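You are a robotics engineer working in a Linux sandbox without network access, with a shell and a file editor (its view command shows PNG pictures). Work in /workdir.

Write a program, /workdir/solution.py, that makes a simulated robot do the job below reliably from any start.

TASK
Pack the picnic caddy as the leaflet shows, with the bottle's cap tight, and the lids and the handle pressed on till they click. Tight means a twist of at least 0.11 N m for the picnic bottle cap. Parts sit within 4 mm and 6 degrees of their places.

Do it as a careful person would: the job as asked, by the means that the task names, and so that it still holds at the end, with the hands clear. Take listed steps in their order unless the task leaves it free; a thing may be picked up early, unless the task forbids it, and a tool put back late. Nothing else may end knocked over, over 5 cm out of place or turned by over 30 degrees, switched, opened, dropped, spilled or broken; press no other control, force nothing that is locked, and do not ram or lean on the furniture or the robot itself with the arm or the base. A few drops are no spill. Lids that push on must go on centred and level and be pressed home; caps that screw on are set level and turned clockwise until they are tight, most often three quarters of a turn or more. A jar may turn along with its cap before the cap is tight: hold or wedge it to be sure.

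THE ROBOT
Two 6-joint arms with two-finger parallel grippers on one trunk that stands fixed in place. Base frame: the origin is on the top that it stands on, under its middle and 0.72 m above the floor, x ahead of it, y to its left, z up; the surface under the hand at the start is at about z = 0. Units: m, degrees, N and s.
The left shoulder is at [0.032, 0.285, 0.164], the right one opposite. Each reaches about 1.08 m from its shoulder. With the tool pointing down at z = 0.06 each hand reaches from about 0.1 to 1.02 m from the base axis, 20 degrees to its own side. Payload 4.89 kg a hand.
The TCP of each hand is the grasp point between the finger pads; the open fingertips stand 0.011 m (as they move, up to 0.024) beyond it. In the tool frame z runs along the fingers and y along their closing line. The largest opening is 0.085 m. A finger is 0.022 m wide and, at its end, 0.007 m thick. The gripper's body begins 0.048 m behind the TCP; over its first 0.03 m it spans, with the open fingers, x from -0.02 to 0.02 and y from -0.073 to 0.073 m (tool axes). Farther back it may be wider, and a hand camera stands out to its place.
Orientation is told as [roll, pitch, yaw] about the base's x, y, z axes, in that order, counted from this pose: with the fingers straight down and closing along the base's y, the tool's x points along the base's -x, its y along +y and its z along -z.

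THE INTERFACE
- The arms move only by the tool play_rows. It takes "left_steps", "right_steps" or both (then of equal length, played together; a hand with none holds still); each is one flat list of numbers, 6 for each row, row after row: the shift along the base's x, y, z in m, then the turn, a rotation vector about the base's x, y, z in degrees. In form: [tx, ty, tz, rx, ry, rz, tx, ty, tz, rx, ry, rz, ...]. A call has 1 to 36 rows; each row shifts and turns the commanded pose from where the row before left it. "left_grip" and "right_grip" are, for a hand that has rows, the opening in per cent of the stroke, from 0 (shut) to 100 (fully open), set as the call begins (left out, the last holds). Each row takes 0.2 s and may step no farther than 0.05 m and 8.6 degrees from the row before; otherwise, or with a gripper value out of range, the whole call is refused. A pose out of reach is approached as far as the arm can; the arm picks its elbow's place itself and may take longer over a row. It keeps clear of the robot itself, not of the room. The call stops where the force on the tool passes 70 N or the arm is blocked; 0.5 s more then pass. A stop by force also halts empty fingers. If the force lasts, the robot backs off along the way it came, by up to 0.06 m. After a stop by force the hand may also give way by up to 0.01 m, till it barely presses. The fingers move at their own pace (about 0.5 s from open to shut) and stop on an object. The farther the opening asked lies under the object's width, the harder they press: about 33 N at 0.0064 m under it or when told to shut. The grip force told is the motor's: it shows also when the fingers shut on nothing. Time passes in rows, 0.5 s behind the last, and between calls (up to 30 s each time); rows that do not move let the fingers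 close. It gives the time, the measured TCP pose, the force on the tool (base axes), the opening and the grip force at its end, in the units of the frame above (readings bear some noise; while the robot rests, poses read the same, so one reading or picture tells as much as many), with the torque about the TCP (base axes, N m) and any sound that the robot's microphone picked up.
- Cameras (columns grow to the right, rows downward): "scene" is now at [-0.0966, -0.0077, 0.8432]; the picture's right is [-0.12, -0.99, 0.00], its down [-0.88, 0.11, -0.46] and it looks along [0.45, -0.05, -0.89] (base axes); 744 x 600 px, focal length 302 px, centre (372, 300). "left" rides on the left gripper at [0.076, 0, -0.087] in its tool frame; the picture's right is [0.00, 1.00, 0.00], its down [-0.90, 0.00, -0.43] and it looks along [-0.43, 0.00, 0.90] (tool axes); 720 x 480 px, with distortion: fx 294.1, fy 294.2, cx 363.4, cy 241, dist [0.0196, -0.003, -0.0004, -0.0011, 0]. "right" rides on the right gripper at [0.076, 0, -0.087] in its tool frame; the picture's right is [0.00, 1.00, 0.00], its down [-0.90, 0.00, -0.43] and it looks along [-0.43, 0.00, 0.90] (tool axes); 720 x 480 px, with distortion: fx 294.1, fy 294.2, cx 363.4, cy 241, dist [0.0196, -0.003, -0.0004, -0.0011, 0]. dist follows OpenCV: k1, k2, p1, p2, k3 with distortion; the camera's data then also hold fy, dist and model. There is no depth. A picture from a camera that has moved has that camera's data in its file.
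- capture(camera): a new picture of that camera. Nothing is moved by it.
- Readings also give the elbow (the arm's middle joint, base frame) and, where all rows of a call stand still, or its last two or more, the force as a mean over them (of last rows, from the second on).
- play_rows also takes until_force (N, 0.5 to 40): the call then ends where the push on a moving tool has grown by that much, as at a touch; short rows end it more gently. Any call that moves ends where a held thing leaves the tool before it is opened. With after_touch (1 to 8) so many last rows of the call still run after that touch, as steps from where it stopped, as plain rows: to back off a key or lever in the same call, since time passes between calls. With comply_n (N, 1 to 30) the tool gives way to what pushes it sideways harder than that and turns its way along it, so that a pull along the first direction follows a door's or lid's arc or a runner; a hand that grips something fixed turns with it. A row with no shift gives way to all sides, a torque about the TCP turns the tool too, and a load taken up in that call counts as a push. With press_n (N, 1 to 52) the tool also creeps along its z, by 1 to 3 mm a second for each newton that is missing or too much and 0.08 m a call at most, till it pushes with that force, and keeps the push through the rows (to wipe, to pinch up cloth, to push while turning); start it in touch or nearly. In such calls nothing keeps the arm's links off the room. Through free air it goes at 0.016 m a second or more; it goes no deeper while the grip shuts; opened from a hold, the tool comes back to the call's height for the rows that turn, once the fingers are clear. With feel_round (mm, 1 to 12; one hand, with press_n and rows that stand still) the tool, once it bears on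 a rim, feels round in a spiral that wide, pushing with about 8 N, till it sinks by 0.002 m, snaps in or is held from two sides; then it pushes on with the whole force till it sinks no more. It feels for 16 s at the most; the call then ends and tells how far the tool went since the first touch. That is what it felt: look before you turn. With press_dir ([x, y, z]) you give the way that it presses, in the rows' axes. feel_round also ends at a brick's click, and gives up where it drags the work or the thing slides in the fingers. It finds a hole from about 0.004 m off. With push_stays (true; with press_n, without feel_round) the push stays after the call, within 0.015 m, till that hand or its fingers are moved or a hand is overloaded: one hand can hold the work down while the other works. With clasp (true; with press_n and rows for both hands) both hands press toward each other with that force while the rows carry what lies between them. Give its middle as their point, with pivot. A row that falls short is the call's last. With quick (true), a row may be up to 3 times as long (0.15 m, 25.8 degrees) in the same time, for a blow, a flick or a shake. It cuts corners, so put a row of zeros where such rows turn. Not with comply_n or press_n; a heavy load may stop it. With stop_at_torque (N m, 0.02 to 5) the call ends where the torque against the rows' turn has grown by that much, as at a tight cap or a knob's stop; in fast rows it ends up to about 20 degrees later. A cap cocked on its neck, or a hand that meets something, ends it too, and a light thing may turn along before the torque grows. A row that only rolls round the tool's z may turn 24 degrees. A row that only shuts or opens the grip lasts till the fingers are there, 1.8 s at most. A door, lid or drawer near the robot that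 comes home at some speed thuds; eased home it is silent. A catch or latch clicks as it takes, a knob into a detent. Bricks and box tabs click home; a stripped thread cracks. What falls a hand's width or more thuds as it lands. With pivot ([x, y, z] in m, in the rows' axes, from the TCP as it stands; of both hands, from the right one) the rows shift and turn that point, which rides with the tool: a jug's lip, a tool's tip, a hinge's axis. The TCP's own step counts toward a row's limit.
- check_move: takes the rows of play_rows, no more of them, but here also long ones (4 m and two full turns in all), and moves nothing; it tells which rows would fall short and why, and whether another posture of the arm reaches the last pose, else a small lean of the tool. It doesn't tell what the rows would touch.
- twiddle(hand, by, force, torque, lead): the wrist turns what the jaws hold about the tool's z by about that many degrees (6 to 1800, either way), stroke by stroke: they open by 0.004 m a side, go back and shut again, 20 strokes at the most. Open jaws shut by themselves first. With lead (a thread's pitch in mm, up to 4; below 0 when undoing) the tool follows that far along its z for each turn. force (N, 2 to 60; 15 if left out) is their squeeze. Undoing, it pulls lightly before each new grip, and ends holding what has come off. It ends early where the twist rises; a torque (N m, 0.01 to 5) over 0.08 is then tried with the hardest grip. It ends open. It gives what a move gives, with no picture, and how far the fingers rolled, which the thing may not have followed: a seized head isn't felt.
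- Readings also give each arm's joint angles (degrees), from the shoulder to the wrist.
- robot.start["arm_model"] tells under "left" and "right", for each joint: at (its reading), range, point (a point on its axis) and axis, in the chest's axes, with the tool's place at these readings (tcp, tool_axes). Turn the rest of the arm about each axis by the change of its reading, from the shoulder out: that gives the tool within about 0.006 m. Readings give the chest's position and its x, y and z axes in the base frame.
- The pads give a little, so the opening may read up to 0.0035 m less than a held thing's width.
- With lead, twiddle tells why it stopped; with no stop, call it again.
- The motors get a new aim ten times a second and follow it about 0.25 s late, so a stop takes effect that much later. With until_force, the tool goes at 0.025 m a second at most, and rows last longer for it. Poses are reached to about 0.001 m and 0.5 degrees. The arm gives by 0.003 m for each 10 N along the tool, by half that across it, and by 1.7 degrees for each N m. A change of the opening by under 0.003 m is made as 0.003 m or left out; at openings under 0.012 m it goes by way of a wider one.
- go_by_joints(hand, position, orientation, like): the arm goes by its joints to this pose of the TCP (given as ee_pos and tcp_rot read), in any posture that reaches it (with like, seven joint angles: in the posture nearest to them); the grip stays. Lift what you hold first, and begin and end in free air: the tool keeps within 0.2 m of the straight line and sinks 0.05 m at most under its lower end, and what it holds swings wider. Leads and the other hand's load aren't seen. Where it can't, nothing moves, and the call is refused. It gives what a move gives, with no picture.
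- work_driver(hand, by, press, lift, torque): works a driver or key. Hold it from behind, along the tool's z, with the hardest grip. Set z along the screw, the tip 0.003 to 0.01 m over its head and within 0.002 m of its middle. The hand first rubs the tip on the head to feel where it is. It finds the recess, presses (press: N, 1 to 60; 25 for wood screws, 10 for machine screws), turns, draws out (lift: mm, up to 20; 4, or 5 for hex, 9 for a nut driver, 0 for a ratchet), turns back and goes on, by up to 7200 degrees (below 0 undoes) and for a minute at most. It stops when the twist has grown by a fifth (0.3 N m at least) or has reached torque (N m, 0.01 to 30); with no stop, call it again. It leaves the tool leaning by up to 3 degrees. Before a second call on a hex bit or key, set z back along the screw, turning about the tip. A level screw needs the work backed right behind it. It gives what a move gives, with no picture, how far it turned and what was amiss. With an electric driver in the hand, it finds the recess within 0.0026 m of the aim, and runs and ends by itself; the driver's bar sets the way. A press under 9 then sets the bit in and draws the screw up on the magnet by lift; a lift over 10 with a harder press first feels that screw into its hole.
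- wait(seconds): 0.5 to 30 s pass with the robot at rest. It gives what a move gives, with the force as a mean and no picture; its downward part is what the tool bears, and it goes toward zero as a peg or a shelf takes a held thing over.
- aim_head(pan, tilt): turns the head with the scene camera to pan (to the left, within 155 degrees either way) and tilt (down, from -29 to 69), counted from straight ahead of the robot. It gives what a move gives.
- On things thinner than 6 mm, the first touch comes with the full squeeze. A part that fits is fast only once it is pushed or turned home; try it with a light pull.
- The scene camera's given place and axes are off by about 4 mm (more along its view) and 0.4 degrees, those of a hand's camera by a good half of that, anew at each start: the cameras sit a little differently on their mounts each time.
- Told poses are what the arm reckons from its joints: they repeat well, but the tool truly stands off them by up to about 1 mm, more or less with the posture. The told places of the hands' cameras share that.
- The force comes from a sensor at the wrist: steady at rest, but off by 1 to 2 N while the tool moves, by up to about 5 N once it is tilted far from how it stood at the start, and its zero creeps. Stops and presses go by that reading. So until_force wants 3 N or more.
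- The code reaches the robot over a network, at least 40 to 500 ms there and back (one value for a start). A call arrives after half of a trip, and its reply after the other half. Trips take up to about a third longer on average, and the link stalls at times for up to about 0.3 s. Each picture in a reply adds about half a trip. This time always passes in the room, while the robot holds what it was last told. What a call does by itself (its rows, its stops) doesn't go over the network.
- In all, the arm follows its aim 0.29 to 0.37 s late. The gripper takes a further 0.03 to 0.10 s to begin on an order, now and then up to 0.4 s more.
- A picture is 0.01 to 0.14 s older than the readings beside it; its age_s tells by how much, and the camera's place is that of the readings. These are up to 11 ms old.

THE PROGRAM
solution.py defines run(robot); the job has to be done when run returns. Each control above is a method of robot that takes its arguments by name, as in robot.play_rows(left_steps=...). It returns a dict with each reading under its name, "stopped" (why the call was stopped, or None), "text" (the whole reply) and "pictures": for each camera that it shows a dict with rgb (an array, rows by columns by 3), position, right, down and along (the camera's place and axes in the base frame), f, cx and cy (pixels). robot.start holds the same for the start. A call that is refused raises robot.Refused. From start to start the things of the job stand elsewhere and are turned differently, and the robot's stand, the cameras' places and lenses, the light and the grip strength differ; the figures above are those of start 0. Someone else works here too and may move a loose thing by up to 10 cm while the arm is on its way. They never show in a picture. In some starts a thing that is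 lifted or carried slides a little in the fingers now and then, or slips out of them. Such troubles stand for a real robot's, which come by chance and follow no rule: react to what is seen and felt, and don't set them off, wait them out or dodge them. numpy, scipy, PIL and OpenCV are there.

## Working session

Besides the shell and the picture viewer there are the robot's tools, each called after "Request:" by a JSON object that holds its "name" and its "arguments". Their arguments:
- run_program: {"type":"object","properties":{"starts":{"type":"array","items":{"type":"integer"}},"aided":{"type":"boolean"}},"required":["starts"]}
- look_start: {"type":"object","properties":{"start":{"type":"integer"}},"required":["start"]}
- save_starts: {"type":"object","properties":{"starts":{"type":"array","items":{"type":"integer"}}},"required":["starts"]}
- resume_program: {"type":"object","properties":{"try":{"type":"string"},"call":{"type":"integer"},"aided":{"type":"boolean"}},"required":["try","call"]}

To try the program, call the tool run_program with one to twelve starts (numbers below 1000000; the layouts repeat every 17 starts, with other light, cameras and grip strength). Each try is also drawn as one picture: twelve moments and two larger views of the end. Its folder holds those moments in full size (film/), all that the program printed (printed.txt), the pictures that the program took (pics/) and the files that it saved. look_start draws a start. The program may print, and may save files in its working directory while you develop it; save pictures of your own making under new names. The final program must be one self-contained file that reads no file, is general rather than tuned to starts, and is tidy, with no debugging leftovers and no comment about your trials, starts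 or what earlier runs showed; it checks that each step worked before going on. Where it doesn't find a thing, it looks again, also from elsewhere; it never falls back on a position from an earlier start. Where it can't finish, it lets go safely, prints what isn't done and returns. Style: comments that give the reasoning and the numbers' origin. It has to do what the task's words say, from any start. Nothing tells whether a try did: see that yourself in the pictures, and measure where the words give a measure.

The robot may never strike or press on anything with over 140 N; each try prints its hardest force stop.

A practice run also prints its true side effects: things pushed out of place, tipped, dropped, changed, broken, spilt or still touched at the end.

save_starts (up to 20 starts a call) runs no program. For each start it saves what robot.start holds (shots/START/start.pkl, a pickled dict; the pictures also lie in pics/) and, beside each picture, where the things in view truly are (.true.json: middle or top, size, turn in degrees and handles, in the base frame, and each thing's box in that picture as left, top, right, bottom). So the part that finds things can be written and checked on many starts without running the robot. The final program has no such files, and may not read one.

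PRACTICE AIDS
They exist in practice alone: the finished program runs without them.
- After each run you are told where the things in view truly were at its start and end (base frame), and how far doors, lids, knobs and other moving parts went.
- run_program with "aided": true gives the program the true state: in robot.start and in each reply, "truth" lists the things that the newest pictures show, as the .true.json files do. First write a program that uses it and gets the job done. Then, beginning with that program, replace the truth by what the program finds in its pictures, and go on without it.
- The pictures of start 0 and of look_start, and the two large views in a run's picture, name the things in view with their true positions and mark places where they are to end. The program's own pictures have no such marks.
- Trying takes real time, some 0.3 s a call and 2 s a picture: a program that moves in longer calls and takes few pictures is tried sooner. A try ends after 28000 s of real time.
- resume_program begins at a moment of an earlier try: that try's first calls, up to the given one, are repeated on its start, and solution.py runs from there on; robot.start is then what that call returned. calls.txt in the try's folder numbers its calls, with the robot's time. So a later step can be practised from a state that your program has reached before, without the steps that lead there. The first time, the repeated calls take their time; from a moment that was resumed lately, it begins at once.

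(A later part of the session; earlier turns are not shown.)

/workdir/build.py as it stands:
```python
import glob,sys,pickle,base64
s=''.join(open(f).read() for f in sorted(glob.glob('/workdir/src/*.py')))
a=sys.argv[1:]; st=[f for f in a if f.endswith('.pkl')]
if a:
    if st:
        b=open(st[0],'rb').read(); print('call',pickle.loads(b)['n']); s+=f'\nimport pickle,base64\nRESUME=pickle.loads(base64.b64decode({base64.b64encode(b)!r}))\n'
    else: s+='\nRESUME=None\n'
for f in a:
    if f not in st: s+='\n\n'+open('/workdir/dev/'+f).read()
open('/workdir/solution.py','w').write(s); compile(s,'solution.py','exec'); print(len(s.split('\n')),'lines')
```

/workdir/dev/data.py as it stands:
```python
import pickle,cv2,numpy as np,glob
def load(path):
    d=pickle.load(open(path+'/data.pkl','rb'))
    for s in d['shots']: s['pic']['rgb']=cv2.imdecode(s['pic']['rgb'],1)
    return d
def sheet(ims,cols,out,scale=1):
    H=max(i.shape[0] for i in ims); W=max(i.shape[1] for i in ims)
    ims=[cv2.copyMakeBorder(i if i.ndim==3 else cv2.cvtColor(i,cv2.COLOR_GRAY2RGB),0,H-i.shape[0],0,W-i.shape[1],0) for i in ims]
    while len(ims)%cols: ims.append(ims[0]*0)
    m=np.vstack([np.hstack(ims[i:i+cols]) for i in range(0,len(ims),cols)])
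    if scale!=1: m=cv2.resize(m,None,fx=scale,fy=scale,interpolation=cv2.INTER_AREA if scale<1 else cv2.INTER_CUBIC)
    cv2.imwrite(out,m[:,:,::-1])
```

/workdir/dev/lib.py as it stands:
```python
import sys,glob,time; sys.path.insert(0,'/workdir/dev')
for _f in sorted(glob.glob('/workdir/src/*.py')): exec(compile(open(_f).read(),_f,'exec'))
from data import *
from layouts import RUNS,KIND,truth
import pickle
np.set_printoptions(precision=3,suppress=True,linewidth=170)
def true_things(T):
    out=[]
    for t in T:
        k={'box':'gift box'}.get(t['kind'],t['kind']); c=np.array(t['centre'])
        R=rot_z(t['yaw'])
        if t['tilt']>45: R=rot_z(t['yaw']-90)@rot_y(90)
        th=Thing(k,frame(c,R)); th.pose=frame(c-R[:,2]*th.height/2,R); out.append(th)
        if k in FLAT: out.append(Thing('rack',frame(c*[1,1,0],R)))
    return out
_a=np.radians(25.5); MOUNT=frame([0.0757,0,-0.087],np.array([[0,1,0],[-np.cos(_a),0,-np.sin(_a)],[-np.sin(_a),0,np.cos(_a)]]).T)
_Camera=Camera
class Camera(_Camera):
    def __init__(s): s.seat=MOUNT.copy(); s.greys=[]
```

```bash
cd /workdir && cat src/70_arms.py src/80_table.py
```

```text
# ======================================================================================
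# Driving the robot
# ======================================================================================
class Setback(Exception):
    """Something went otherwise than planned; the step is begun afresh from what is then seen."""


def steps_between(poses):
    """The rows that lead from each pose to the next."""
    turns = Rotation.from_matrix(poses[1:, :3, :3] @ poses[:-1, :3, :3].transpose(0, 2, 1))
    return np.c_[np.diff(poses[:, :3, 3], axis=0), turns.as_rotvec(degrees=True)]


class Arms:
    """The robot's controls in terms of poses and paths, with its latest readings."""

    def __init__(self, robot):
        self.robot, self.readings = robot, robot.start
        self.cameras = {hand: Camera(robot.start["pictures"][hand], self.tool(hand)) for hand in HANDS}
        self.sunk = {}  # after a push: how much deeper than the tool its commanded pose lies
        self.clicks = 0  # how many have been heard

    def call(self, control, **arguments):
        try:
            self.readings = getattr(self.robot, control)(**arguments)
        except self.robot.Refused as refusal:
            raise Setback(f"the robot refused a move: {refusal}") from refusal
        self.clicks += any(sound in str(self.readings.get("heard")) for sound in ("snap", "click"))
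        return self.readings

    def joints(self, hand):
        return np.delete(self.readings[hand + "_joint angles"], 2)  # the third reading is a dummy

    def tool(self, hand):
        turn = Rotation.from_euler("xyz", self.readings[hand + "_tcp_rot"], degrees=True)
        return frame(self.readings[hand + "_ee_pos"], turn.as_matrix() @ TOOL_DOWN)

    def opening(self, hand):
        return self.readings[hand + "_grip_width"]

    def capsules(self, hand):
        """The rest of the robot, as it now stands in this hand's way."""
        return POST + arm_capsules(OTHER[hand], self.joints(OTHER[hand]))

    def rows(self, hand, rows, opening=None, **options):
        """Plays rows of steps and tells why they were stopped, if they were."""
        if opening is not None:
            options[hand + "_grip"] = float(np.clip(100 * opening / STROKE, 0, 100))
        reply = self.call("play_rows", **{hand + "_steps": np.ravel(rows).tolist()}, **options)
        return reply["stopped"] or next((words for words in ("out of reach", "leant on something")
                                         if words in reply["text"]), None)

    def through(self, hand, poses, opening=None, **options):
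        """Takes the tool through the poses, one a row, and lets it come to rest."""
        for batch in np.array_split(poses, np.arange(35, len(poses), 35)):
            start = shifted(self.tool(hand), -self.sunk.pop(hand, 0) * UP)
            stopped = self.rows(hand, steps_between(np.array([start, *batch, batch[-1]])), opening, **options)
            if stopped:
                return stopped
        log('     off',(self.tool(hand)-poses[-1])[:3,3]*1000,Rotation.from_matrix(self.tool(hand)[:3,:3]@poses[-1][:3,:3].T).as_rotvec(degrees=True))
        return None

    def straight(self, hand, goal, step=0.012, opening=None, **options):
        """Takes the tool to the goal in a straight line, in steps of at most that length."""
        start = self.tool(hand)
        shift, turn = goal[:3, 3] - start[:3, 3], Rotation.from_matrix(goal[:3, :3] @ start[:3, :3].T)
        count = int(max(np.linalg.norm(shift) / step, np.degrees(turn.magnitude()) / 3)) + 1
        poses = [frame(start[:3, 3] + share * shift, (turn ** share).as_matrix() @ start[:3, :3])
                 for share in np.arange(1, count + 1) / count]
        return self.through(hand, poses, opening, **options)

    def allows(self, hand, *paths):
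        """Whether the robot, which keeps its own distance from itself, would follow these paths
        of joint angles one after the other."""
        picked = [path[np.linspace(-1, len(path) - 1, 36 // len(paths) + 1).astype(int)[1:]] for path in paths]
        poses = np.array([self.tool(hand), *arm_chain(hand, np.vstack(picked))[0]])
        try:
            return "fall short" not in self.robot.check_move(**{hand + "_steps": steps_between(poses).ravel().tolist()})["text"]
        except self.robot.Refused:
            return False

    def follow(self, sweep, path):
        """Plays a path of joint angles: at 0.2 m/s in the open, and down to a third of that where
        room is tight, because the arm lags behind its rows and so cuts corners."""
        if abs(path[-1] - path[0]).max() < 0.5:
            return
        poses = arm_chain(sweep.hand, path)[0]
        shifts, turns = np.linalg.norm(steps_between(poses).reshape(-1, 2, 3), axis=2).T
        rows = np.max([shifts / 0.04, turns / 7, abs(np.diff(path, axis=0)).max(1) / 9], axis=0)
        tight = 1 - sweep.slack(path).min(1).clip(0) / sweep.AMPLE
        clock = np.r_[0, np.cumsum(rows * (1 + tight[1:] + tight[:-1]))]
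        middles = np.arange(np.ceil(clock[-1]) + 2) + 0.5
        ticks = np.cumsum(np.minimum(np.minimum(middles, middles[::-1]) / 2, 1))  # eased over two rows at each end
        ticks *= clock[-1] / ticks[-1]
        joints = np.stack([np.interp(ticks, clock, angles) for angles in path.T], 1)
        stopped = self.through(sweep.hand, arm_chain(sweep.hand, joints)[0])
        if stopped:
            raise Setback(f"the {sweep.hand} arm was stopped on its way: {stopped}")

    def set_opening(self, hand, opening):
        self.rows(hand, np.zeros((2, 6)), opening)

    def press(self, hand, force, rows, **options):
        """Plays rows while pushing straight down. Arm and pads give by 0.4 mm a newton."""
        stopped = self.rows(hand, rows, press_n=force, press_dir=[0, 0, -1], **options)
        self.sunk[hand] = 0 if stopped else 0.0004 * force  # a stop sets the command to where the tool is
        return stopped

    def look(self, hand):
        picture = self.robot.capture(camera=hand)["pictures"][hand]
        own = arm_capsules(hand, self.joints(hand))[:4]
        return View(self.cameras[hand], picture, self.tool(hand), self.opening(hand), self.capsules(hand) + own)


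# ======================================================================================
# Keeping track of what is on the table
# ======================================================================================
TALL = ["caddy", "gift box", "leaflet", "bottle", "handle", "spoon", "fork"]
NEEDED = ["caddy"] + PARTS
LEAST_SHARE = 0.25  # of an outline, so much lies on edges where the thing truly is, and far less elsewhere
LOOKOUT = 0.37  # a hand so high clears the leaflet, the tallest thing, by 0.09 m


class Table:
    """Where the things are, as far as the cameras have shown, and how to get about among them."""

    def __init__(self, arms):
        self.arms = arms
        self.loose = []  # whatever stands by itself
        self.packed = {}  # part: its pose in the caddy's frame
        self.fast = set()  # the packed parts that are screwed tight or clicked home
        self.fixtures = []  # racks and the wall
        self.hints = []  # where lost things were last
        self.hold = None  # the part in a hand, if any
        self.tried = []  # the plans tried for the step at hand; after a setback others are preferred

    @property
    def things(self):
        return self.loose + list(self.packed) + self.fixtures

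    @property
    def caddy(self):
        return next((thing for thing in self.loose if thing.kind == "caddy"), None)

    def packed_of(self, kind):
        return next((part for part in self.packed if part.kind == kind), None)

    def move_caddy(self, pose):
        self.caddy.pose = pose
        for part, seat in self.packed.items():
            part.pose = pose @ seat

    def put(self, part, pose):
        """Notes that the part is in the caddy, at this pose."""
        self.loose = [thing for thing in self.loose if thing is not part]
        part.pose, self.packed[part] = pose, np.linalg.inv(self.caddy.pose) @ pose

    def missing(self, kinds):
        """Those of the kinds, with their repeats, that are not accounted for."""
        known = collections.Counter(thing.kind for thing in self.things)
        return list((collections.Counter(kinds) - known).elements())

    def sweep(self, hand):
        """The judge of this hand's postures, with the part that it may hold."""
        load = self.hold.part if self.hold and self.hold.hand == hand else None
        skin = None if load is None else apply(self.hold.within, load.skin)
        things = [thing for thing in self.things if thing is not load]
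        return Sweep(hand, things, self.arms.capsules(hand), self.arms.opening(hand), skin)

    def go(self, hand, joints, *onward):
        """Moves the arm to these joint angles if there is a free way, and tells whether it did.
        The robot must also be willing to go on from there to any onward ones."""
        sweep = self.sweep(hand)
        if not np.isfinite(sweep.strain([joints])[0]):
            return False
        path = sweep.route(self.arms.joints(hand), joints, DETOURS)
        if path is None or not self.arms.allows(hand, np.vstack([path, *onward])):
            return False
        try:
            self.arms.follow(sweep, path)
        finally:
            if self.hold:
                self.hold.track()
        return True

    def park(self, hand):
        """Folds the arm up out of the way, turned outward if there is room for its shoulder."""
        turn, roll = self.arms.joints(hand)[[0, 5]]
        return any(self.go(hand, posture(to, PARK_REACH, PARK_HEIGHT, roll))
                   for to in (min(turn, -20), min(turn, 0), turn))

    def look_round(self, hand, turn, reach, rolls):
        """Views from the lookout height, with the wrist rolled to each of these angles."""
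        if abs(self.arms.joints(hand)[5] - rolls[-1]) < abs(self.arms.joints(hand)[5] - rolls[0]):
            rolls = rolls[::-1]
        return [self.arms.look(hand) for roll in rolls if self.go(hand, posture(turn, reach, LOOKOUT, roll))]

    def look_over(self, hand, spot, heights):
        """Views of a spot from above, from as many sides as there are heights."""
        base = (ARM_BASE * MIRROR[hand])[:2]
        away = spot[:2] - base
        spot = base + unit(away) * np.clip(np.linalg.norm(away), 0.3, 0.72)
        rolls = np.linspace(-120, 120, len(heights)) * (1 if self.arms.joints(hand)[5] < 0 else -1)
        views = []
        for height, roll in zip(heights, rolls):
            for z in (height, max(height + 0.1, LOOKOUT)):
                joints, reachable = solve_joints(hand, frame([*spot, z], TOOL_DOWN))
                if reachable[0] and self.go(hand, np.r_[joints[0, :5], roll]):
                    views.append(self.arms.look(hand))
                    break
        return views

    def take_in(self, kinds, views, manners=(STANDING, FALLEN), region=TABLE):
        """Adds what the views show of the missing things of these kinds. The gift box is always
        looked for, since its green would pass for other things."""
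        for thing in search(self.missing({"gift box": 1, **collections.Counter(kinds)}), views, self.things, manners, region):
            self.loose.append(thing)
            if in_rack(thing):
                self.fixtures.append(rack_of(thing))

    def lose(self, thing, reason):
        """Gives up a thing's place; the search for it will begin where it was last."""
        self.hints.append(thing.middle)
        self.packed.pop(thing, None)
        self.loose = [other for other in self.loose if other is not thing]
        return Setback(f"the {thing.kind} {reason}")

    def see_loose(self, view, part):
        """Corrects a loose part's pose from a close view."""
        pose, share, _ = settle(part, [view], self.things, (10, 6, 3, 2, 1.5))
        if share < LEAST_SHARE:
            raise self.lose(part, "is not where it was")
        part.pose = pose

    def see_packed(self, views, part):
        """Corrects a packed part's pose from close views, and tells whether they show it."""
        doubt = [1.5, 1.5, 0.3, 0.2, 0.2, 0] if part.is_round else [0.3, 0.3, 0.3, 1.5, 0.3, 1]
        pose, share, count = fit(part, views, self.things, doubt, (5, 3, 2, 1.5))
        # Steel mirrors the caddy: little of its outline shows, and the middle of its well is the better guess.
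        if share > LEAST_SHARE and count > 40 and part.kind not in TUBS:
            self.put(part, pose)
        return share > LEAST_SHARE / 2 and count > 20

    def see_caddy(self, view):
        pose, share, _ = fit(self.caddy, [view], self.things, [3, 3, 0.5, 0, 0, 1.5], (8, 5, 3, 2, 1.5))
        if share < 0.4:
            raise self.lose(self.caddy, "is not where it was")
        self.move_caddy(pose)

    def find_lost(self):
        """Looks for the things whose places were given up, first round where they were last."""
        views = []
        while self.hints and self.missing(NEEDED):
            spot = self.hints.pop()
            for hand in sorted(HANDS, key=lambda hand: np.linalg.norm(self.arms.tool(hand)[:3, 3] - spot)):
                if self.missing(NEEDED):
                    views += self.look_over(hand, spot, (0.25, 0.3, 0.25))
                    self.take_in(NEEDED, views, (STANDING, FALLEN, ASKEW), spot[:2] + np.array([[-0.2], [0.2]]))
        self.hints = []
        self.look_further(NEEDED, views)
        if self.missing(NEEDED):
            raise Setback("cannot find the " + ", the ".join(self.missing(NEEDED)))
        self.move_caddy(self.caddy.pose)

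    def first_survey(self):
        """Finds the tall things, learns how each camera sits, then finds all the rest."""
        for hand in HANDS:
            tool = self.arms.tool(hand)
            self.arms.straight(hand, shifted(tool, max(LOOKOUT - tool[2, 3], 0) * UP), 0.03, STROKE)
        # A swinging shoulder would knock the bottle or the cutlery over, so the arms keep their
        # first joint still until it is known where those stand.
        views = []
        for hand in HANDS:
            own = self.look_round(hand, self.arms.joints(hand)[0], 0.36, (-150, -50, 50, 150))
            if own:
                place_camera_by_fingers(own)
            views += own
        self.take_in(TALL, views)
        views += self.look_further(["caddy", "leaflet", "bottle", "spoon", "fork"], views)
        if self.caddy is None:
            raise Setback("the caddy is nowhere to be seen")
        for hand in sorted(HANDS, key=lambda hand: -self.arms.joints(hand)[0]):
            close = self.look_over(hand, self.caddy.middle, (0.14, 0.28, 0.2))
            own = [view for view in views if view.camera is self.arms.cameras[hand]] + close
            self.caddy.pose = fit(self.caddy, own, self.things, [3, 3, 0, 0, 0, 1], (8, 5, 3, 2, 1.5, 1.5),
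                                  calibrate=True)[0]
            views += close + self.look_round(hand, 0, 0.36, (-130, 0, 130))
        self.loose, self.fixtures = [], []
        self.take_in(TALL + PARTS[1:4] + PARTS[6:12], views)
        self.look_further(["gift box", "leaflet"] + NEEDED, views)
        # The wall and the next bench are no nearer than the table's things and the robot's base allow.
        points = np.vstack([apply(thing.pose, thing.skin) for thing in self.things] + [ARM_BASE - 0.15])
        self.fixtures += [Thing("wall", frame([points[:, 0].max() + 0.02, 0, 0])),
                          Thing("next bench", frame([0.3, points[:, 1].min() - 0.4, 0]))]

    def look_further(self, kinds, views=()):
        """Looks from one place after another, those first that swing a shoulder least, until
        nothing of these kinds is missing. Gives the new views."""
        stations = [(hand, turn, reach) for hand in HANDS
                    for turn, reach in ((0, 0.36), (35, 0.4), (-35, 0.4), (10, 0.62), (-75, 0.36))]
        new = []
        while stations and self.missing(kinds):
            hand, turn, reach = min(stations, key=lambda at: abs(at[1] - self.arms.joints(at[0])[0]) + abs(at[1]) / 2)
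            stations.remove((hand, turn, reach))
            more = self.look_round(hand, turn, reach, (-150, -50, 50, 150))
            if more:
                new += more
                self.take_in(kinds, [*views, *new])
        return new
```

```bash
cd /workdir && cat src/85_handle.py src/90_job.py
```

```text
# ======================================================================================
# Taking a part and setting it down
# ======================================================================================
class Seat:
    """Where a part belongs: its pose in the frame of its host, and how deep it goes in or on."""

    def __init__(self, host, local, depth):
        self.host, self.local, self.depth = host, local, depth
        self.rise = depth + 0.055  # from so high the camera sees half of the mouth past the part

    @property
    def pose(self):
        return self.host.pose @ self.local


class Hold:
    """A part in a hand."""

    def __init__(self, table, plan):
        self.table, self.arms = table, table.arms
        self.hand, self.part, self.grip = plan.hand, plan.part, plan.grip
        self.within = np.linalg.inv(self.arms.tool(self.hand)) @ self.part.pose
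        self.taken = self.within  # how it sat when it was taken, or after it last slid
        self.width, self.origin = self.arms.opening(self.hand), self.part.pose

    def track(self):
        """Lets the part's model follow the tool; the fingers tell whether it is still there."""
        self.part.pose = self.arms.tool(self.hand) @ self.within
        if self.arms.opening(self.hand) < self.width - 0.003:
            self.table.hold = None
            raise self.table.lose(self.part, "has slipped out of the fingers")

    def move(self, pose, step, **options):
        """Takes the part straight to this pose; a round one keeps its turn about its own axis."""
        if self.part.is_round:
            tilt = Rotation.align_vectors(pose[:3, 2], self.part.pose[:3, 2])[0]
            pose = frame(pose[:3, 3], tilt.as_matrix() @ self.part.pose[:3, :3])
        stopped = self.arms.straight(self.hand, pose @ np.linalg.inv(self.within), step, **options)
        self.track()
        return stopped

    def lower(self, spot, depth):
        """Lowers the part's foot toward a spot that lies so deep behind a rim, until it bears.
        Friction leaves the wrist half a degree off, which is up to 2 mm at a long part's foot.
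        So on the way to the rim the foot is set right again and again, by shifts alone."""
        for height in (depth + 0.008, depth + 0.005, depth + 0.002):
            if self.move(frame(spot + height * UP, self.part.pose[:3, :3]), 0.002, until_force=4):
                return
            log('     foot',(self.part.pose[:3,3]-spot)*1000)
        self.move(shifted(self.part.pose, -(depth + 0.01) * UP), 0.002, until_force=4)

    def inspect(self, view):
        """Measures how the part sits in the fingers. Mostly that is as it was taken, within the
        doubts of that moment; a wider search is believed only where it fits clearly better."""
        tool = self.arms.tool(self.hand)
        pads = tool @ frame((tip_reach(self.width) - 0.008) * UP)
        self.part.pose = tool @ self.taken
        near = [2.0, 1.0, 0.3, 0.1, 0.2, 0] if self.part.is_round else [2.0, 1.0, 0.3, 1.5, 1.0, 0.3]
        pose, share, _ = fit(self.part, [view], self.table.things, near, (6, 4, 2, 1.5), pads)
        if self.part.is_round:  # a flat part is seen edge on, which does not tell how far it has slid
            wide = np.maximum(near, [4, 0, 4, 0, 5, 0])
            slid, slid_share, _ = fit(self.part, [view], self.table.things, wide, (14, 9, 6, 4, 2, 1.5), pads)
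            if slid_share > share + 0.2:
                pose = slid
                self.taken = np.linalg.inv(tool) @ pose
        self.part.pose, self.within = pose, np.linalg.inv(tool) @ pose

    def carry(self, seat):
        """Carries the part to over its seat, with the wrist turned to where there is most room."""
        spins = np.arange(0, 360, 10) if self.part.is_round else [0]
        tools = np.array([seat.pose @ frame(axes=rot_z(spin)) @ np.linalg.inv(self.within) for spin in spins])
        others = [thing for thing in self.table.things if thing is not self.part]
        strain = pose_strain(self.hand, others, self.arms.capsules(self.hand), tools,
                             [(0, self.grip.release), (seat.rise, self.grip.width)])
        over, home = (solve_joints(self.hand, [shifted(tool, rise * UP) for tool in tools])[0] for rise in (seat.rise, 0))
        costs = smoothed(strain) + abs(over - self.arms.joints(self.hand)).max(1) / 900
        if not any(self.table.go(self.hand, over[i], home[i]) for i in np.argsort(costs)[:12] if np.isfinite(costs[i])):
            raise Setback(f"there is no way to carry the {self.part.kind} to its place")

    def aim(self, seat):
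        """Brings the part square over its seat. Both are measured by the same camera, so that what
        it and the arm are off by drops out: the part from high up, where nothing hides its foot,
        and the caddy until two looks in a row agree."""
        view = self.arms.look(self.hand)
        self.inspect(view)
        self.table.see_caddy(view)
        if seat.host is not self.table.caddy:
            self.table.see_packed([view], seat.host)
        for _ in range(4):
            before = seat.pose
            self.move(shifted(before, (seat.depth + 0.015) * UP), 0.006, until_force=8)
            self.table.see_caddy(self.arms.look(self.hand))
            if np.linalg.norm((seat.pose - before)[:2, 3]) < 0.0015:
                return
        raise Setback("the caddy does not keep still")

    def short(self, seat):
        """How far the part is from being home, if it has not slid in the fingers."""
        return (self.part.pose - seat.pose)[2, 3]

    def insert(self, seat):
        """Puts the part into its seat: twice by sight, then by trying a spiral of spots round
        that, about as far apart as the part has play. Sliding about would only drag the work."""
        pitch = 0.0008 if self.part.is_round else 0.00055
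        for index in (0, *range(15)):
            if index:
                self.lift(0.012)
            else:
                self.lift(seat.rise - self.short(seat))
                self.aim(seat)
            aside = rot_z(137.5 * index) @ [pitch * np.sqrt(index), 0, 0]  # the golden angle spreads them evenly
            self.lower(seat.pose[:3, 3] + aside, seat.depth)
            log('   short',(self.part.pose - seat.pose)[:3, 3]*1000,aside*1000); index or tr(self.arms,self.hand,self.part.kind,seat.host.kind)
            if self.short(seat) < 0.4 * seat.depth:
                return
            if self.short(seat) > seat.depth - 0.006:
                # Its foot stands on the rim, which tells how far it has slid in the fingers.
                slide = frame(self.arms.tool(self.hand)[2, :3] * (seat.depth - self.short(seat)))
                self.taken, self.within = slide @ self.taken, slide @ self.within
                self.track()
        raise Setback(f"the {self.part.kind} does not go into its place")

    def lift(self, height):
        if height > 0.005:
            self.move(shifted(self.part.pose, height * UP), 0.008)

    def let_go(self):
        self.arms.set_opening(self.hand, self.grip.release)
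        self.table.hold = None
        self.arms.straight(self.hand, shifted(self.arms.tool(self.hand), HOVER * UP))

    def put_down(self, pose):
        """Sets the part down at this pose, on the table or in its rack."""
        seat = Seat(Thing(self.part.kind, pose), np.eye(4), 0.025)
        self.carry(seat)
        self.move(shifted(pose, 0.04 * UP), 0.006, until_force=8)
        self.lower(pose[:3, 3], seat.depth)
        self.let_go()


def come_over(table, plans, rise):
    """Carries out the best of the plans that has paths as far as just over its part, and gives it
    with the tool's pose at the part set right by what the camera shows from there."""
    arms = table.arms
    for plan in sorted(plans, key=lambda plan: plan.cost + 0.4 * sum(map(plan.is_like, table.tried)))[:24]:
        part, hand = plan.part, plan.hand
        if find_paths(plan, table.things, {side: arms.joints(side) for side in HANDS}, rise):
            arms.follow(table.sweep(OTHER[hand]), plan.park)
            arms.set_opening(hand, STROKE)
            log('   plan', hand, 'lean', plan.grip.lean, 'cost', round(plan.cost, 2))
            if arms.allows(hand, np.vstack([plan.approach, plan.onward[0]]), plan.onward):
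                break
    else:
        return None
    table.tried.append(plan)
    arms.follow(table.sweep(hand), plan.approach)
    tool_on_part = np.linalg.inv(part.pose) @ plan.pick
    for look in range(5):  # two looks in a row have to agree, since someone may be moving the part
        before, view = part.middle, arms.look(hand)
        if part in table.packed:
            table.see_caddy(view)
            table.see_packed([view], part)
        else:
            table.see_loose(view, part)
        plan.pick = part.pose @ tool_on_part
        if look and np.linalg.norm(part.middle - before) < 0.0015:
            return plan
        arms.straight(hand, shifted(plan.pick, (HOVER - 0.015) * UP), 0.008)
    raise Setback(f"the {part.kind} does not keep still")


def close_on(table, plan):
    """Goes down from over the part and grips it."""
    arms, hand, grip = table.arms, plan.hand, plan.grip
    if arms.straight(hand, plan.pick, 0.005, grip.approach, until_force=6):
        raise table.lose(plan.part, "is not as it seemed: the fingers met something")
    arms.set_opening(hand, max(grip.width - 0.008, 0))  # 6.4 mm under the width gives the full squeeze
    if not -0.0035 < arms.opening(hand) - grip.width < 0.002:
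        raise table.lose(plan.part, "was not between the fingers")
    return Hold(table, plan)


def take(table, parts, seat):
    """Takes whichever of the parts is easiest to bring to the seat, if any can be."""
    plans = [plan for part in parts for plan in transfer_plans(table.things, part, seat.pose, seat.rise)]
    plan = come_over(table, plans, seat.rise)
    if plan is not None:
        table.hold = close_on(table, plan)
        table.hold.lift(HOVER)
    return table.hold


# ======================================================================================
# The job
# ======================================================================================
CLICKING = LIDS + ("handle",)
PUSHES = (15, 25, 35, 45, 52)  # N: push fits are told to take 5 to 45, and the robot gives up to 52
CAP_START, CAP_HOME, CAP_PITCH = 0.154, 0.148, 0.003  # its foot's heights on the bottle, felt with the arm
TIGHT = 0.17  # N m: half as much again as the task asks, for what the sensor may be off by


def seat_for(table, kind):
    if kind == "cap":  # it meets the thread 12 mm below the bottle's mouth
        return Seat(table.packed_of("bottle"), frame(CAP_START * UP), 0.012)
    if kind in LIDS:
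        tub = table.packed_of(kind.replace("lid", "tub"))
        return Seat(tub, frame((tub.height - 0.0095) * UP), 0.010)
    if table.packed_of(kind):  # the second beaker's shoulder comes to rest on the first one's rim
        return Seat(table.packed_of(kind), frame(0.037 * UP), 0.031)
    x, y = (WELLS.get(kind) or SLOTS[kind])[:2]
    return Seat(table.caddy, frame([x * MM, y * MM, WELL_FLOOR]), CADDY_TOP - WELL_FLOOR)


def push_till_click(arms, hand, clicks, forces):
    """Pushes down harder and harder until more than so many clicks have been heard."""
    for force in forces:
        if arms.clicks > clicks or arms.press(hand, force, np.zeros((6, 6))):
            break
    return arms.clicks > clicks


def pack(table, kind):
    """Puts a part of this kind in its place."""
    arms, seat = table.arms, seat_for(table, kind)
    if table.hold and table.hold.part.kind != kind:
        table.hold.put_down(table.hold.origin)
    hold = table.hold or take(table, [part for part in table.loose if part.kind == kind], seat)
    if hold is None:
        raise Setback(f"there is no way to take the {kind}")
    part = hold.part
    hold.carry(seat)
    clicks = arms.clicks
    hold.insert(seat)
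    # While it is held, it stays level. More than 35 N would make it slide in the fingers.
    if kind in CLICKING and push_till_click(arms, hold.hand, clicks, PUSHES[:3]):
        table.fast.add(part)
    tr(arms,hold.hand,kind)
    table.put(part, frame(seat.pose[:3, 3], rot_z(yaw_of(part.pose))))
    hold.let_go()
    if part not in table.fast:  # a click is proof enough; the others have to show in their place
        view = arms.look(hold.hand)
        table.see_caddy(view)
        if not (table.see_packed([view], part)
                or table.see_packed(table.look_over(hold.hand, part.middle, (0.25, 0.25, 0.25)), part)):
            raise table.lose(part, "is not in its place")


def reach_packed(table, part, choices=None):
    """Brings a hand over a packed part, as plumb as there is room for."""
    plan = come_over(table, transfer_plans(table.things, part, part.pose, HOVER, choices), HOVER)
    if plan is None:
        raise Setback(f"there is no way to reach the {part.kind}")
    return plan


def press_home(table, part):
    """Presses on the middle of a part with the shut fingertips."""
    arms, hand = table.arms, reach_packed(table, part).hand
    axes, clicks = arms.tool(hand)[:3, :3], arms.clicks
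    touch = frame(apply(part.pose, part.height * UP) - tip_reach(0) * axes[:, 2], axes)
    arms.straight(hand, shifted(touch, 0.025 * UP), 0.008, 0.0)
    arms.straight(hand, shifted(touch, -0.003 * UP), 0.002, until_force=4)
    clicked = push_till_click(arms, hand, clicks, PUSHES)
    arms.straight(hand, shifted(touch, HOVER * UP))
    if not clicked:
        raise Setback(f"the {part.kind} does not click")
    table.fast.add(part)


def clockwise_roll(arms, hand):
    """The last joint's angle, counted clockwise as seen from above; the left arm is a mirror image."""
    return arms.joints(hand)[5] * MIRROR[hand][1]


def free_rolls(table, hand):
    """The range of clockwise rolls, round the present one, over which a hand on the cap has room."""
    joints, now = table.arms.joints(hand), clockwise_roll(table.arms, hand)
    rolls = np.arange(JOINT_LOW[5] + 6, JOINT_HIGH[5] - 5, 5.0)
    others = [thing for thing in table.things if thing.kind not in ("bottle", "cap")]
    sweep = Sweep(hand, others, table.arms.capsules(hand), table.arms.opening(hand) + 0.012)
    blocked = rolls[sweep.slack([np.r_[joints[:5], roll * MIRROR[hand][1]] for roll in rolls]).min(1) < 0.004]
    return max([rolls[0], *(blocked[blocked < now] + 5)]), min([rolls[-1], *(blocked[blocked > now] - 5)])


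def tighten(table, cap):
    """Turns the cap clockwise, stroke by stroke, until it resists with the twist asked for. A push
    from above wedges the bottle against the floor of its well, so that it does not turn along."""
    arms = table.arms
    plan = reach_packed(table, cap, [grip for grip in GRIPS["cap"] if grip.lean == 0])
    hand, grip = plan.hand, plan.grip
    roll = functools.partial(clockwise_roll, arms, hand)
    home = table.packed_of("bottle").pose[2, 3] + CAP_HOME
    close_on(table, plan)
    low, high = free_rolls(table, hand)
    log('   rolls',low,high,roll())
    first_roll, turned, stopped = roll(), 0.0, None
    for _ in range(20):
        while not stopped and (count := int(min((high - roll()) / 6, 35))) > 1:
            start = roll()
            stopped = arms.press(hand, 20 if turned < 900 else 40, [[0, 0, 0, 0, 0, -6]] * count + [[0] * 6],
                                 stop_at_torque=TIGHT)
            turned += roll() - start
        log('   cap turned',turned,'sank',(plan.pick-arms.tool(hand))[2,3]*1000,stopped)
        arms.set_opening(hand, grip.release)
        if stopped or turned > 1500:
            break
        sunk = min(CAP_PITCH * turned / 360, cap.pose[2, 3] - home)
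        rolls = np.linspace(roll(), low, int((high - low) / 20) + 2)
        arms.straight(hand, shifted(plan.pick, (0.003 - sunk) * UP) @ frame(axes=rot_z(rolls[0] - first_roll)))
        arms.rows(hand, [[0, 0, 0, 0, 0, -step] for step in np.diff(rolls)])
        arms.straight(hand, shifted(plan.pick, -sunk * UP) @ frame(axes=rot_z(low - first_roll)))
        arms.set_opening(hand, grip.width - 0.008)
    arms.straight(hand, shifted(arms.tool(hand), (HOVER - 0.015) * UP))
    # A cap that is cocked on its neck resists too, but it stands higher than one that is home.
    cap.pose = frame([*cap.pose[:2, 3], (cap.pose[2, 3] + home) / 2])
    table.put(cap, fit(cap, [arms.look(hand)], table.things, [1, 1, 3, 0, 0, 0], (8, 5, 3, 2, 1.5))[0])
    log('   cap over home',(cap.pose[2,3]-home)*1000); tr(arms,hand,'cap','bottle')
    if "torque" not in str(stopped) or cap.pose[2, 3] > home + 0.003:
        raise Setback("the cap is not tight yet")
    table.fast.add(cap)


def steps_left(table):
    """What the leaflet still asks for, in its order, as (words, function, argument)."""
    packed, steps = list(table.packed), []
    for kind in PARTS:
        part = next((part for part in packed if part.kind == kind), None)
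        if part is None:
            steps.append((f"pack the {kind}", pack, kind))
        else:
            packed.remove(part)
        if kind == "cap" and part not in table.fast:
            steps.append(("tighten the cap", tighten, part))
        if kind in CLICKING and part not in table.fast:
            steps.append((f"press the {kind} home", press_home, part))
    return steps


def recover(table):
    arms = table.arms
    for hand in HANDS:
        if arms.tool(hand)[2, 3] < 0.3:
            if table.hold is None or table.hold.hand != hand:
                arms.set_opening(hand, min(arms.opening(hand) + 0.012, STROKE))
            arms.straight(hand, shifted(arms.tool(hand), HOVER * UP))
    if table.hold:
        table.hold.track()
    table.find_lost()


def leave(table):
    """Sets down whatever is still in a hand, where it came from, and takes both hands away."""
    try:
        if table.hold:
            table.hold.put_down(table.hold.origin)
        for hand in HANDS:
            table.park(hand)
    except Setback as setback:
        print(f"Setback: {setback}."); log('SETBACK',setback)


def run(robot):
    table = Table(Arms(robot))
    load_state(table) if RESUME else table.first_survey()
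    setbacks, upset = collections.Counter(), False
    while (steps := steps_left(table)) and setbacks[len(steps)] < 7:
        words, step, argument = steps[0]
        log('==',words); SPY.tag=getattr(argument,'kind',argument)
        try:
            if upset:
                recover(table)
            dump_state(table,len(steps))
            step(table, argument)
            upset, table.tried = False, []
        except Setback as setback:
            print(f"Setback: {setback}."); log('SETBACK',setback)
            setbacks[len(steps)] += 1
            upset = True
    leave(table)
    print("Not done: " + ", ".join(words for words, _, _ in steps) + "." if steps else "The caddy is packed.")
```

```bash
cd /workdir && cat dev/t_first.py dev/t_plan.py dev/t_lie.py sm; ls runs | tail -20; ls dev; ls shots | head -40
```

```text
from vis import *
import resource,lib
for r in sum((sorted(glob.glob('/workdir/runs/'+a)) for a in sys.argv[1:]),[]):
    D=pickle.load(open(f'{r}/data.pkl','rb'))['shots'][:8]; T=true_things(truth(int(r.split('start')[1])%17)); O=[]
    lib.DEBUG=lambda o:O.extend(o)
    for s in D: s['pic']['rgb']=cv2.imdecode(s['pic']['rgb'],1)
    cams={h:lib._Camera([s for s in D if s['cam']==h][0]['pic'],tool_of([s for s in D if s['cam']==h][0]['state'],h)) for h in HANDS}
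    V=[mkview(s,cams) for s in D]
    for h in HANDS: place_camera_by_fingers([v for v in V if v.hand==h])
    F=search(TALL,V,[]); out=''
    for k in TALL:
        ok=lambda t:any(u.kind==k and np.linalg.norm(u.middle-t.middle)<0.02 for u in T)
        out+=f" {k[:4]} {100*max([s for s,t in O if t.kind==k and ok(t)]+[0]):.0f}/{100*max([s for s,t in O if t.kind==k and not ok(t)]+[0]):.0f}"
    print(r[-11:],out,resource.getrusage(0).ru_maxrss//1024,'MB',flush=True)
sheet([overlay(v,F,1) for v in V],3,'/tmp/a.png',0.75)
from lib import *
class FakeArms: pass
def world(i):
    table=Table(None); T=true_things(truth(i)); table.loose=[t for t in T if t.kind!='rack']; table.fixtures=[t for t in T if t.kind=='rack']
    points=np.vstack([apply(t.pose,t.skin) for t in T]+[ARM_BASE-0.15])
    table.fixtures+=[Thing("wall",frame([points[:,0].max()+0.02,0,0])),Thing("next bench",frame([0.3,points[:,1].min()-0.4,0]))]
    return table
def best(table,parts,goal,rise,J,choices=None):
    P=sorted([p for part in parts for p in transfer_plans(table.things,part,goal,rise,choices)],key=lambda p:p.cost)
    for n,p in enumerate(P[:24]):
        if find_paths(p,table.things,J,rise): return p,f'{p.hand[0]}{p.grip.lean}/{p.cost:.1f}'+(f'#{n}' if n else '')
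    return None,f'FAIL({len(P)})'
if __name__=='__main__':
  for i in map(int,sys.argv[1:]):
    table=world(i); J={h:posture(2,0.36,0.37,90) for h in HANDS}; line=[]; t0=time.time()
    for k in PARTS:
        seat=seat_for(table,k); parts=[t for t in table.loose if t.kind==k]
        p,s=best(table,parts,seat.pose,seat.rise,J); line.append(f'{k[0]+k.split()[-1][:3]}:'+s)
        if p: J[OTHER[p.hand]]=p.park[-1]; J[p.hand]=solve_joints(p.hand,shifted(p.place,HOVER*UP))[0][0]
        part=p.part if p else parts[0]; table.put(part,seat.pose)
        if k=='cap': line.append('turn:'+best(table,[part],part.pose,HOVER,J,[g for g in GRIPS['cap'] if g.lean==0])[1])
    print(i,f'{time.time()-t0:.0f}s',' '.join(line),flush=True)
from t_plan import *
rng=np.random.default_rng(int(sys.argv[1]))
for i in map(int,sys.argv[2:]):
    table=world(i); J={h:posture(2,0.36,0.37,90) for h in HANDS}; line=[]; t0=time.time()
    for k in PARTS:
        seat=seat_for(table,k); part=[t for t in table.loose if t.kind==k][0]; home=part.pose; out=''
        for trial in range(4 if k in FLAT else 1):
            rests=resting_poses(k,FALLEN)
            for _ in range(100):
                s=rng.random(); xy=home[:2,3]*s+seat.pose[:2,3]*(1-s)+rng.normal(0,0.04,2)
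                part.pose=placed(rests,np.array([[*xy,rng.uniform(0,360),rng.integers(len(rests))]]))[0]
                if all(t.distance(apply(part.pose,part.skin)).min()>0 for t in table.things if t is not part): break
            p,s=best(table,[part],seat.pose,seat.rise,J)
            if not p and k in('fork','handle'): part.pose=part.pose@frame(axes=rot_z(180)); p,s=best(table,[part],seat.pose,seat.rise,J); s='~'+s
            if not p:
                gap=min(t.distance(apply(part.pose,part.skin)).min() for t in table.things if t is not part)
                s+=f'gap{gap*1000:.0f}pick{len(transfer_plans(table.things,part,shifted(part.pose,0.0*UP),0.01))}'
            out+=' '+s
        line.append(f'{k[0]+k.split()[-1][:3]}:'+out); table.put(part,seat.pose)
    print(i,f'{time.time()-t0:.0f}s',' '.join(line),flush=True)
#!/bin/bash
# sm run : one line per step
for d in runs/$1*; do echo "-- $d"; sed 's/  */ /g; s/\[ /[/g; s/ \]/]/g; s/'"'"'//g' $d/log.txt | awk '
/^==/ {if(l) print l; l=$0; sub(/== (pack )?(the )?/,"",l); next}
/^ plan/ {l=l" <"substr($2,1,1)$4">"; next}
/^ short/ {gsub(/[\[\]]/,""); l=l" z"int($4+($4>0?0.5:-0.5)); next}
/^ cap turned/ {l=l" turned "int($3)" sank "substr($5,1,4)" T"$NF; next}
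/feel_round/ {l=l" FEEL"}
/heard: / {match($0,/heard: [a-z, ]*/); h=substr($0,RSTART+7,RLENGTH-7); f=""; if(match($0,/press_n: [0-9]*/)) f="@"substr($0,RSTART+9,RLENGTH-9); l=l" ("h f")"}
/leant on/ {l=l" LEANT"}
/left the tool/ {l=l" LEFT"}
/^SETBACK/ {l=l" !!"substr($0,9,60)}
END {print l}' | paste -sd';' | fold -w 2000; done
017_start15
018_start15
019_start2
019_start3
019_start6
019_start7
020_start0
020_start13
020_start14
020_start7
021_start4
022_start5
023_start35
023_start38
023_start39
023_start42
023_start45
023_start46
023_start48
023_start50
base0.py
col.py
collect0.py
data.py
ed.py
exp1.py
exp2.py
exp3.py
exp4.py
exp5.py
hook.py
kin.py
layouts.py
leaf.py
lib.py
look.py
meas0.py
meas1.py
polar.py
recal.py
run_close.py
run_servo.py
run_survey.py
show.py
t_dbg.py
t_false.py
t_find.py
t_first.py
t_flat.py
t_hand.py
t_lie.py
t_plan.py
t_shape.py
t_tips0.py
t_tips1.py
t_tips2.py
t_tips3.py
vis.py
0
1
10
11
12
13
14
15
16
2
3
4
5
6
7
8
9
```

```bash
cd /workdir && export OMP_NUM_THREADS=1 OPENBLAS_NUM_THREADS=1 && sed -i 's/F=search(TALL,V,\[\])/F=search(TALL,V,[],(STANDING,FALLEN))/' dev/t_first.py && cat dev/lib.py | head -40; cd dev; (time python t_first.py '020*' 2>&1 | tail -8) & (time python t_plan.py 1 2 3 5 8 9 10 11 13 14 15 16 2>&1 | tail -20); wait
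```

```text
import sys,glob,time; sys.path.insert(0,'/workdir/dev')
for _f in sorted(glob.glob('/workdir/src/*.py')): exec(compile(open(_f).read(),_f,'exec'))
from data import *
from layouts import RUNS,KIND,truth
import pickle
np.set_printoptions(precision=3,suppress=True,linewidth=170)
def true_things(T):
    out=[]
    for t in T:
        k={'box':'gift box'}.get(t['kind'],t['kind']); c=np.array(t['centre'])
        R=rot_z(t['yaw'])
        if t['tilt']>45: R=rot_z(t['yaw']-90)@rot_y(90)
        th=Thing(k,frame(c,R)); th.pose=frame(c-R[:,2]*th.height/2,R); out.append(th)
        if k in FLAT: out.append(Thing('rack',frame(c*[1,1,0],R)))
    return out
_a=np.radians(25.5); MOUNT=frame([0.0757,0,-0.087],np.array([[0,1,0],[-np.cos(_a),0,-np.sin(_a)],[-np.sin(_a),0,np.cos(_a)]]).T)
_Camera=Camera
class Camera(_Camera):
    def __init__(s): s.seat=MOUNT.copy(); s.greys=[]
/020_start0  cadd 62/0 gift 44/33 leaf 40/32 bott 52/17 hand 66/33 spoo 51/0 fork 52/0 213 MB
020_start13  cadd 65/0 gift 40/15 leaf 37/36 bott 44/14 hand 51/31 spoo 38/12 fork 44/13 244 MB
020_start14  cadd 52/18 gift 42/32 leaf 31/0 bott 49/19 hand 64/32 spoo 54/0 fork 45/0 277 MB
/020_start7  cadd 65/0 gift 52/42 leaf 37/28 bott 65/0 hand 63/34 spoo 55/0 fork 44/16 277 MB
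1 9s bbot:r0/1.0 ccap:l0/2.3 turn:r0/2.9 bbea:r0/1.0 bbea:r20/2.2 sspo:r0/0.7 ffor:r0/0.9 stub:r0/2.1 mtub:r0/1.4 ltub:l0/1.5 slid:r0/2.4 mlid:r0/1.7 llid:r0/1.7 hhan:r10/1.2
2 10s bbot:r0/1.1 ccap:l0/2.5 turn:r0/3.1 bbea:l0/1.0 bbea:r0/1.0 sspo:r0/0.8 ffor:r0/1.0 stub:r0/2.2 mtub:l0/1.2 ltub:l0/1.2 slid:l0/2.2 mlid:r0/2.3 llid:r0/2.0 hhan:r10/1.3
3 10s bbot:r0/0.9 ccap:r0/1.9 turn:r0/2.8 bbea:l0/1.2 bbea:r20/1.7 sspo:r0/0.9 ffor:r10/1.5 stub:l0/2.3 mtub:l0/1.3 ltub:l0/1.5 slid:l0/2.2 mlid:r0/2.2 llid:r0/2.0 hhan:r10/1.2
5 10s bbot:r0/1.0 ccap:l0/2.0 turn:r0/2.8 bbea:r0/1.1 bbea:r0/1.1 sspo:r0/0.8 ffor:r0/1.0 stub:r0/2.2 mtub:r0/1.4 ltub:r0/1.6 slid:r0/2.4 mlid:r0/1.5 llid:r0/1.6 hhan:r10/1.1
8 9s bbot:r0/0.9 ccap:r0/2.1 turn:r0/2.8 bbea:l0/1.1 bbea:r45/3.1 sspo:r0/0.7 ffor:r0/0.9 stub:r0/2.3 mtub:r0/1.5 ltub:r0/1.5 slid:l0/2.1 mlid:l0/1.9 llid:l0/1.7 hhan:r10/1.1
9 11s bbot:r0/1.1 ccap:l0/1.7 turn:l0/2.7 bbea:r0/1.0 bbea:l0/1.1 sspo:r0/0.9 ffor:r0/1.1 stub:l20/2.5 mtub:l0/1.4 ltub:r0/1.5 slid:l0/2.0 mlid:r0/2.4 llid:l0/1.8 hhan:r10/1.3
10 10s bbot:r0/1.1 ccap:r0/1.8 turn:l0/3.0 bbea:r0/1.0 bbea:l0/1.1 sspo:r0/0.9 ffor:r10/1.5 stub:l0/2.2 mtub:l0/1.4 ltub:r0/1.4 slid:l0/2.0 mlid:r0/1.9 llid:r0/1.9 hhan:r10/1.2
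11 10s bbot:l0/0.9 ccap:l0/1.9 turn:r0/2.9 bbea:l0/1.1 bbea:r0/1.2 sspo:l0/1.5 ffor:l0/1.7 stub:l0/2.3 mtub:l0/1.3 ltub:r0/1.6 slid:l0/2.2 mlid:l0/1.9 llid:r0/1.9 hhan:r10/1.2
13 9s bbot:r60/4.0 ccap:l0/2.1 turn:r0/3.1 bbea:l0/1.0 bbea:r0/1.1 sspo:l0/1.4 ffor:l0/1.7 stub:r0/2.3 mtub:l0/1.1 ltub:l20/1.5 slid:l15/2.2 mlid:l0/2.0 llid:r0/2.4 hhan:r10/1.2
14 9s bbot:r0/0.9 ccap:r15/2.1 turn:r0/2.7 bbea:l0/1.1 bbea:r0/1.0 sspo:r0/0.8 ffor:r0/0.9 stub:r0/2.3 mtub:r0/1.2 ltub:r0/1.5 slid:r0/2.0 mlid:r0/2.0 llid:r0/2.3 hhan:r10/1.2
15 10s bbot:r0/0.9 ccap:r0/1.6 turn:r0/2.6 bbea:r0/1.0 bbea:r0/1.0 sspo:r0/0.7 ffor:r0/0.8 stub:l0/2.5 mtub:l0/1.3 ltub:l0/1.3 slid:r0/2.3 mlid:l0/1.8 llid:r0/2.4 hhan:r10/1.1
16 11s bbot:r0/0.8 ccap:r0/1.7 turn:r0/2.5 bbea:l0/1.3 bbea:r0/1.2 sspo:l0/1.7 ffor:l-10/2.9 stub:r0/2.3 mtub:r0/1.5 ltub:r0/1.3 slid:r0/2.2 mlid:r0/1.9 llid:r0/1.6 hhan:r20/1.4
real	0m43.971s
user	0m43.467s
sys	0m0.267s

real	2m1.772s
user	1m59.658s
sys	0m1.773s
```

```bash
cd /workdir && python build.py hook.py
```

```text
1838 lines
```

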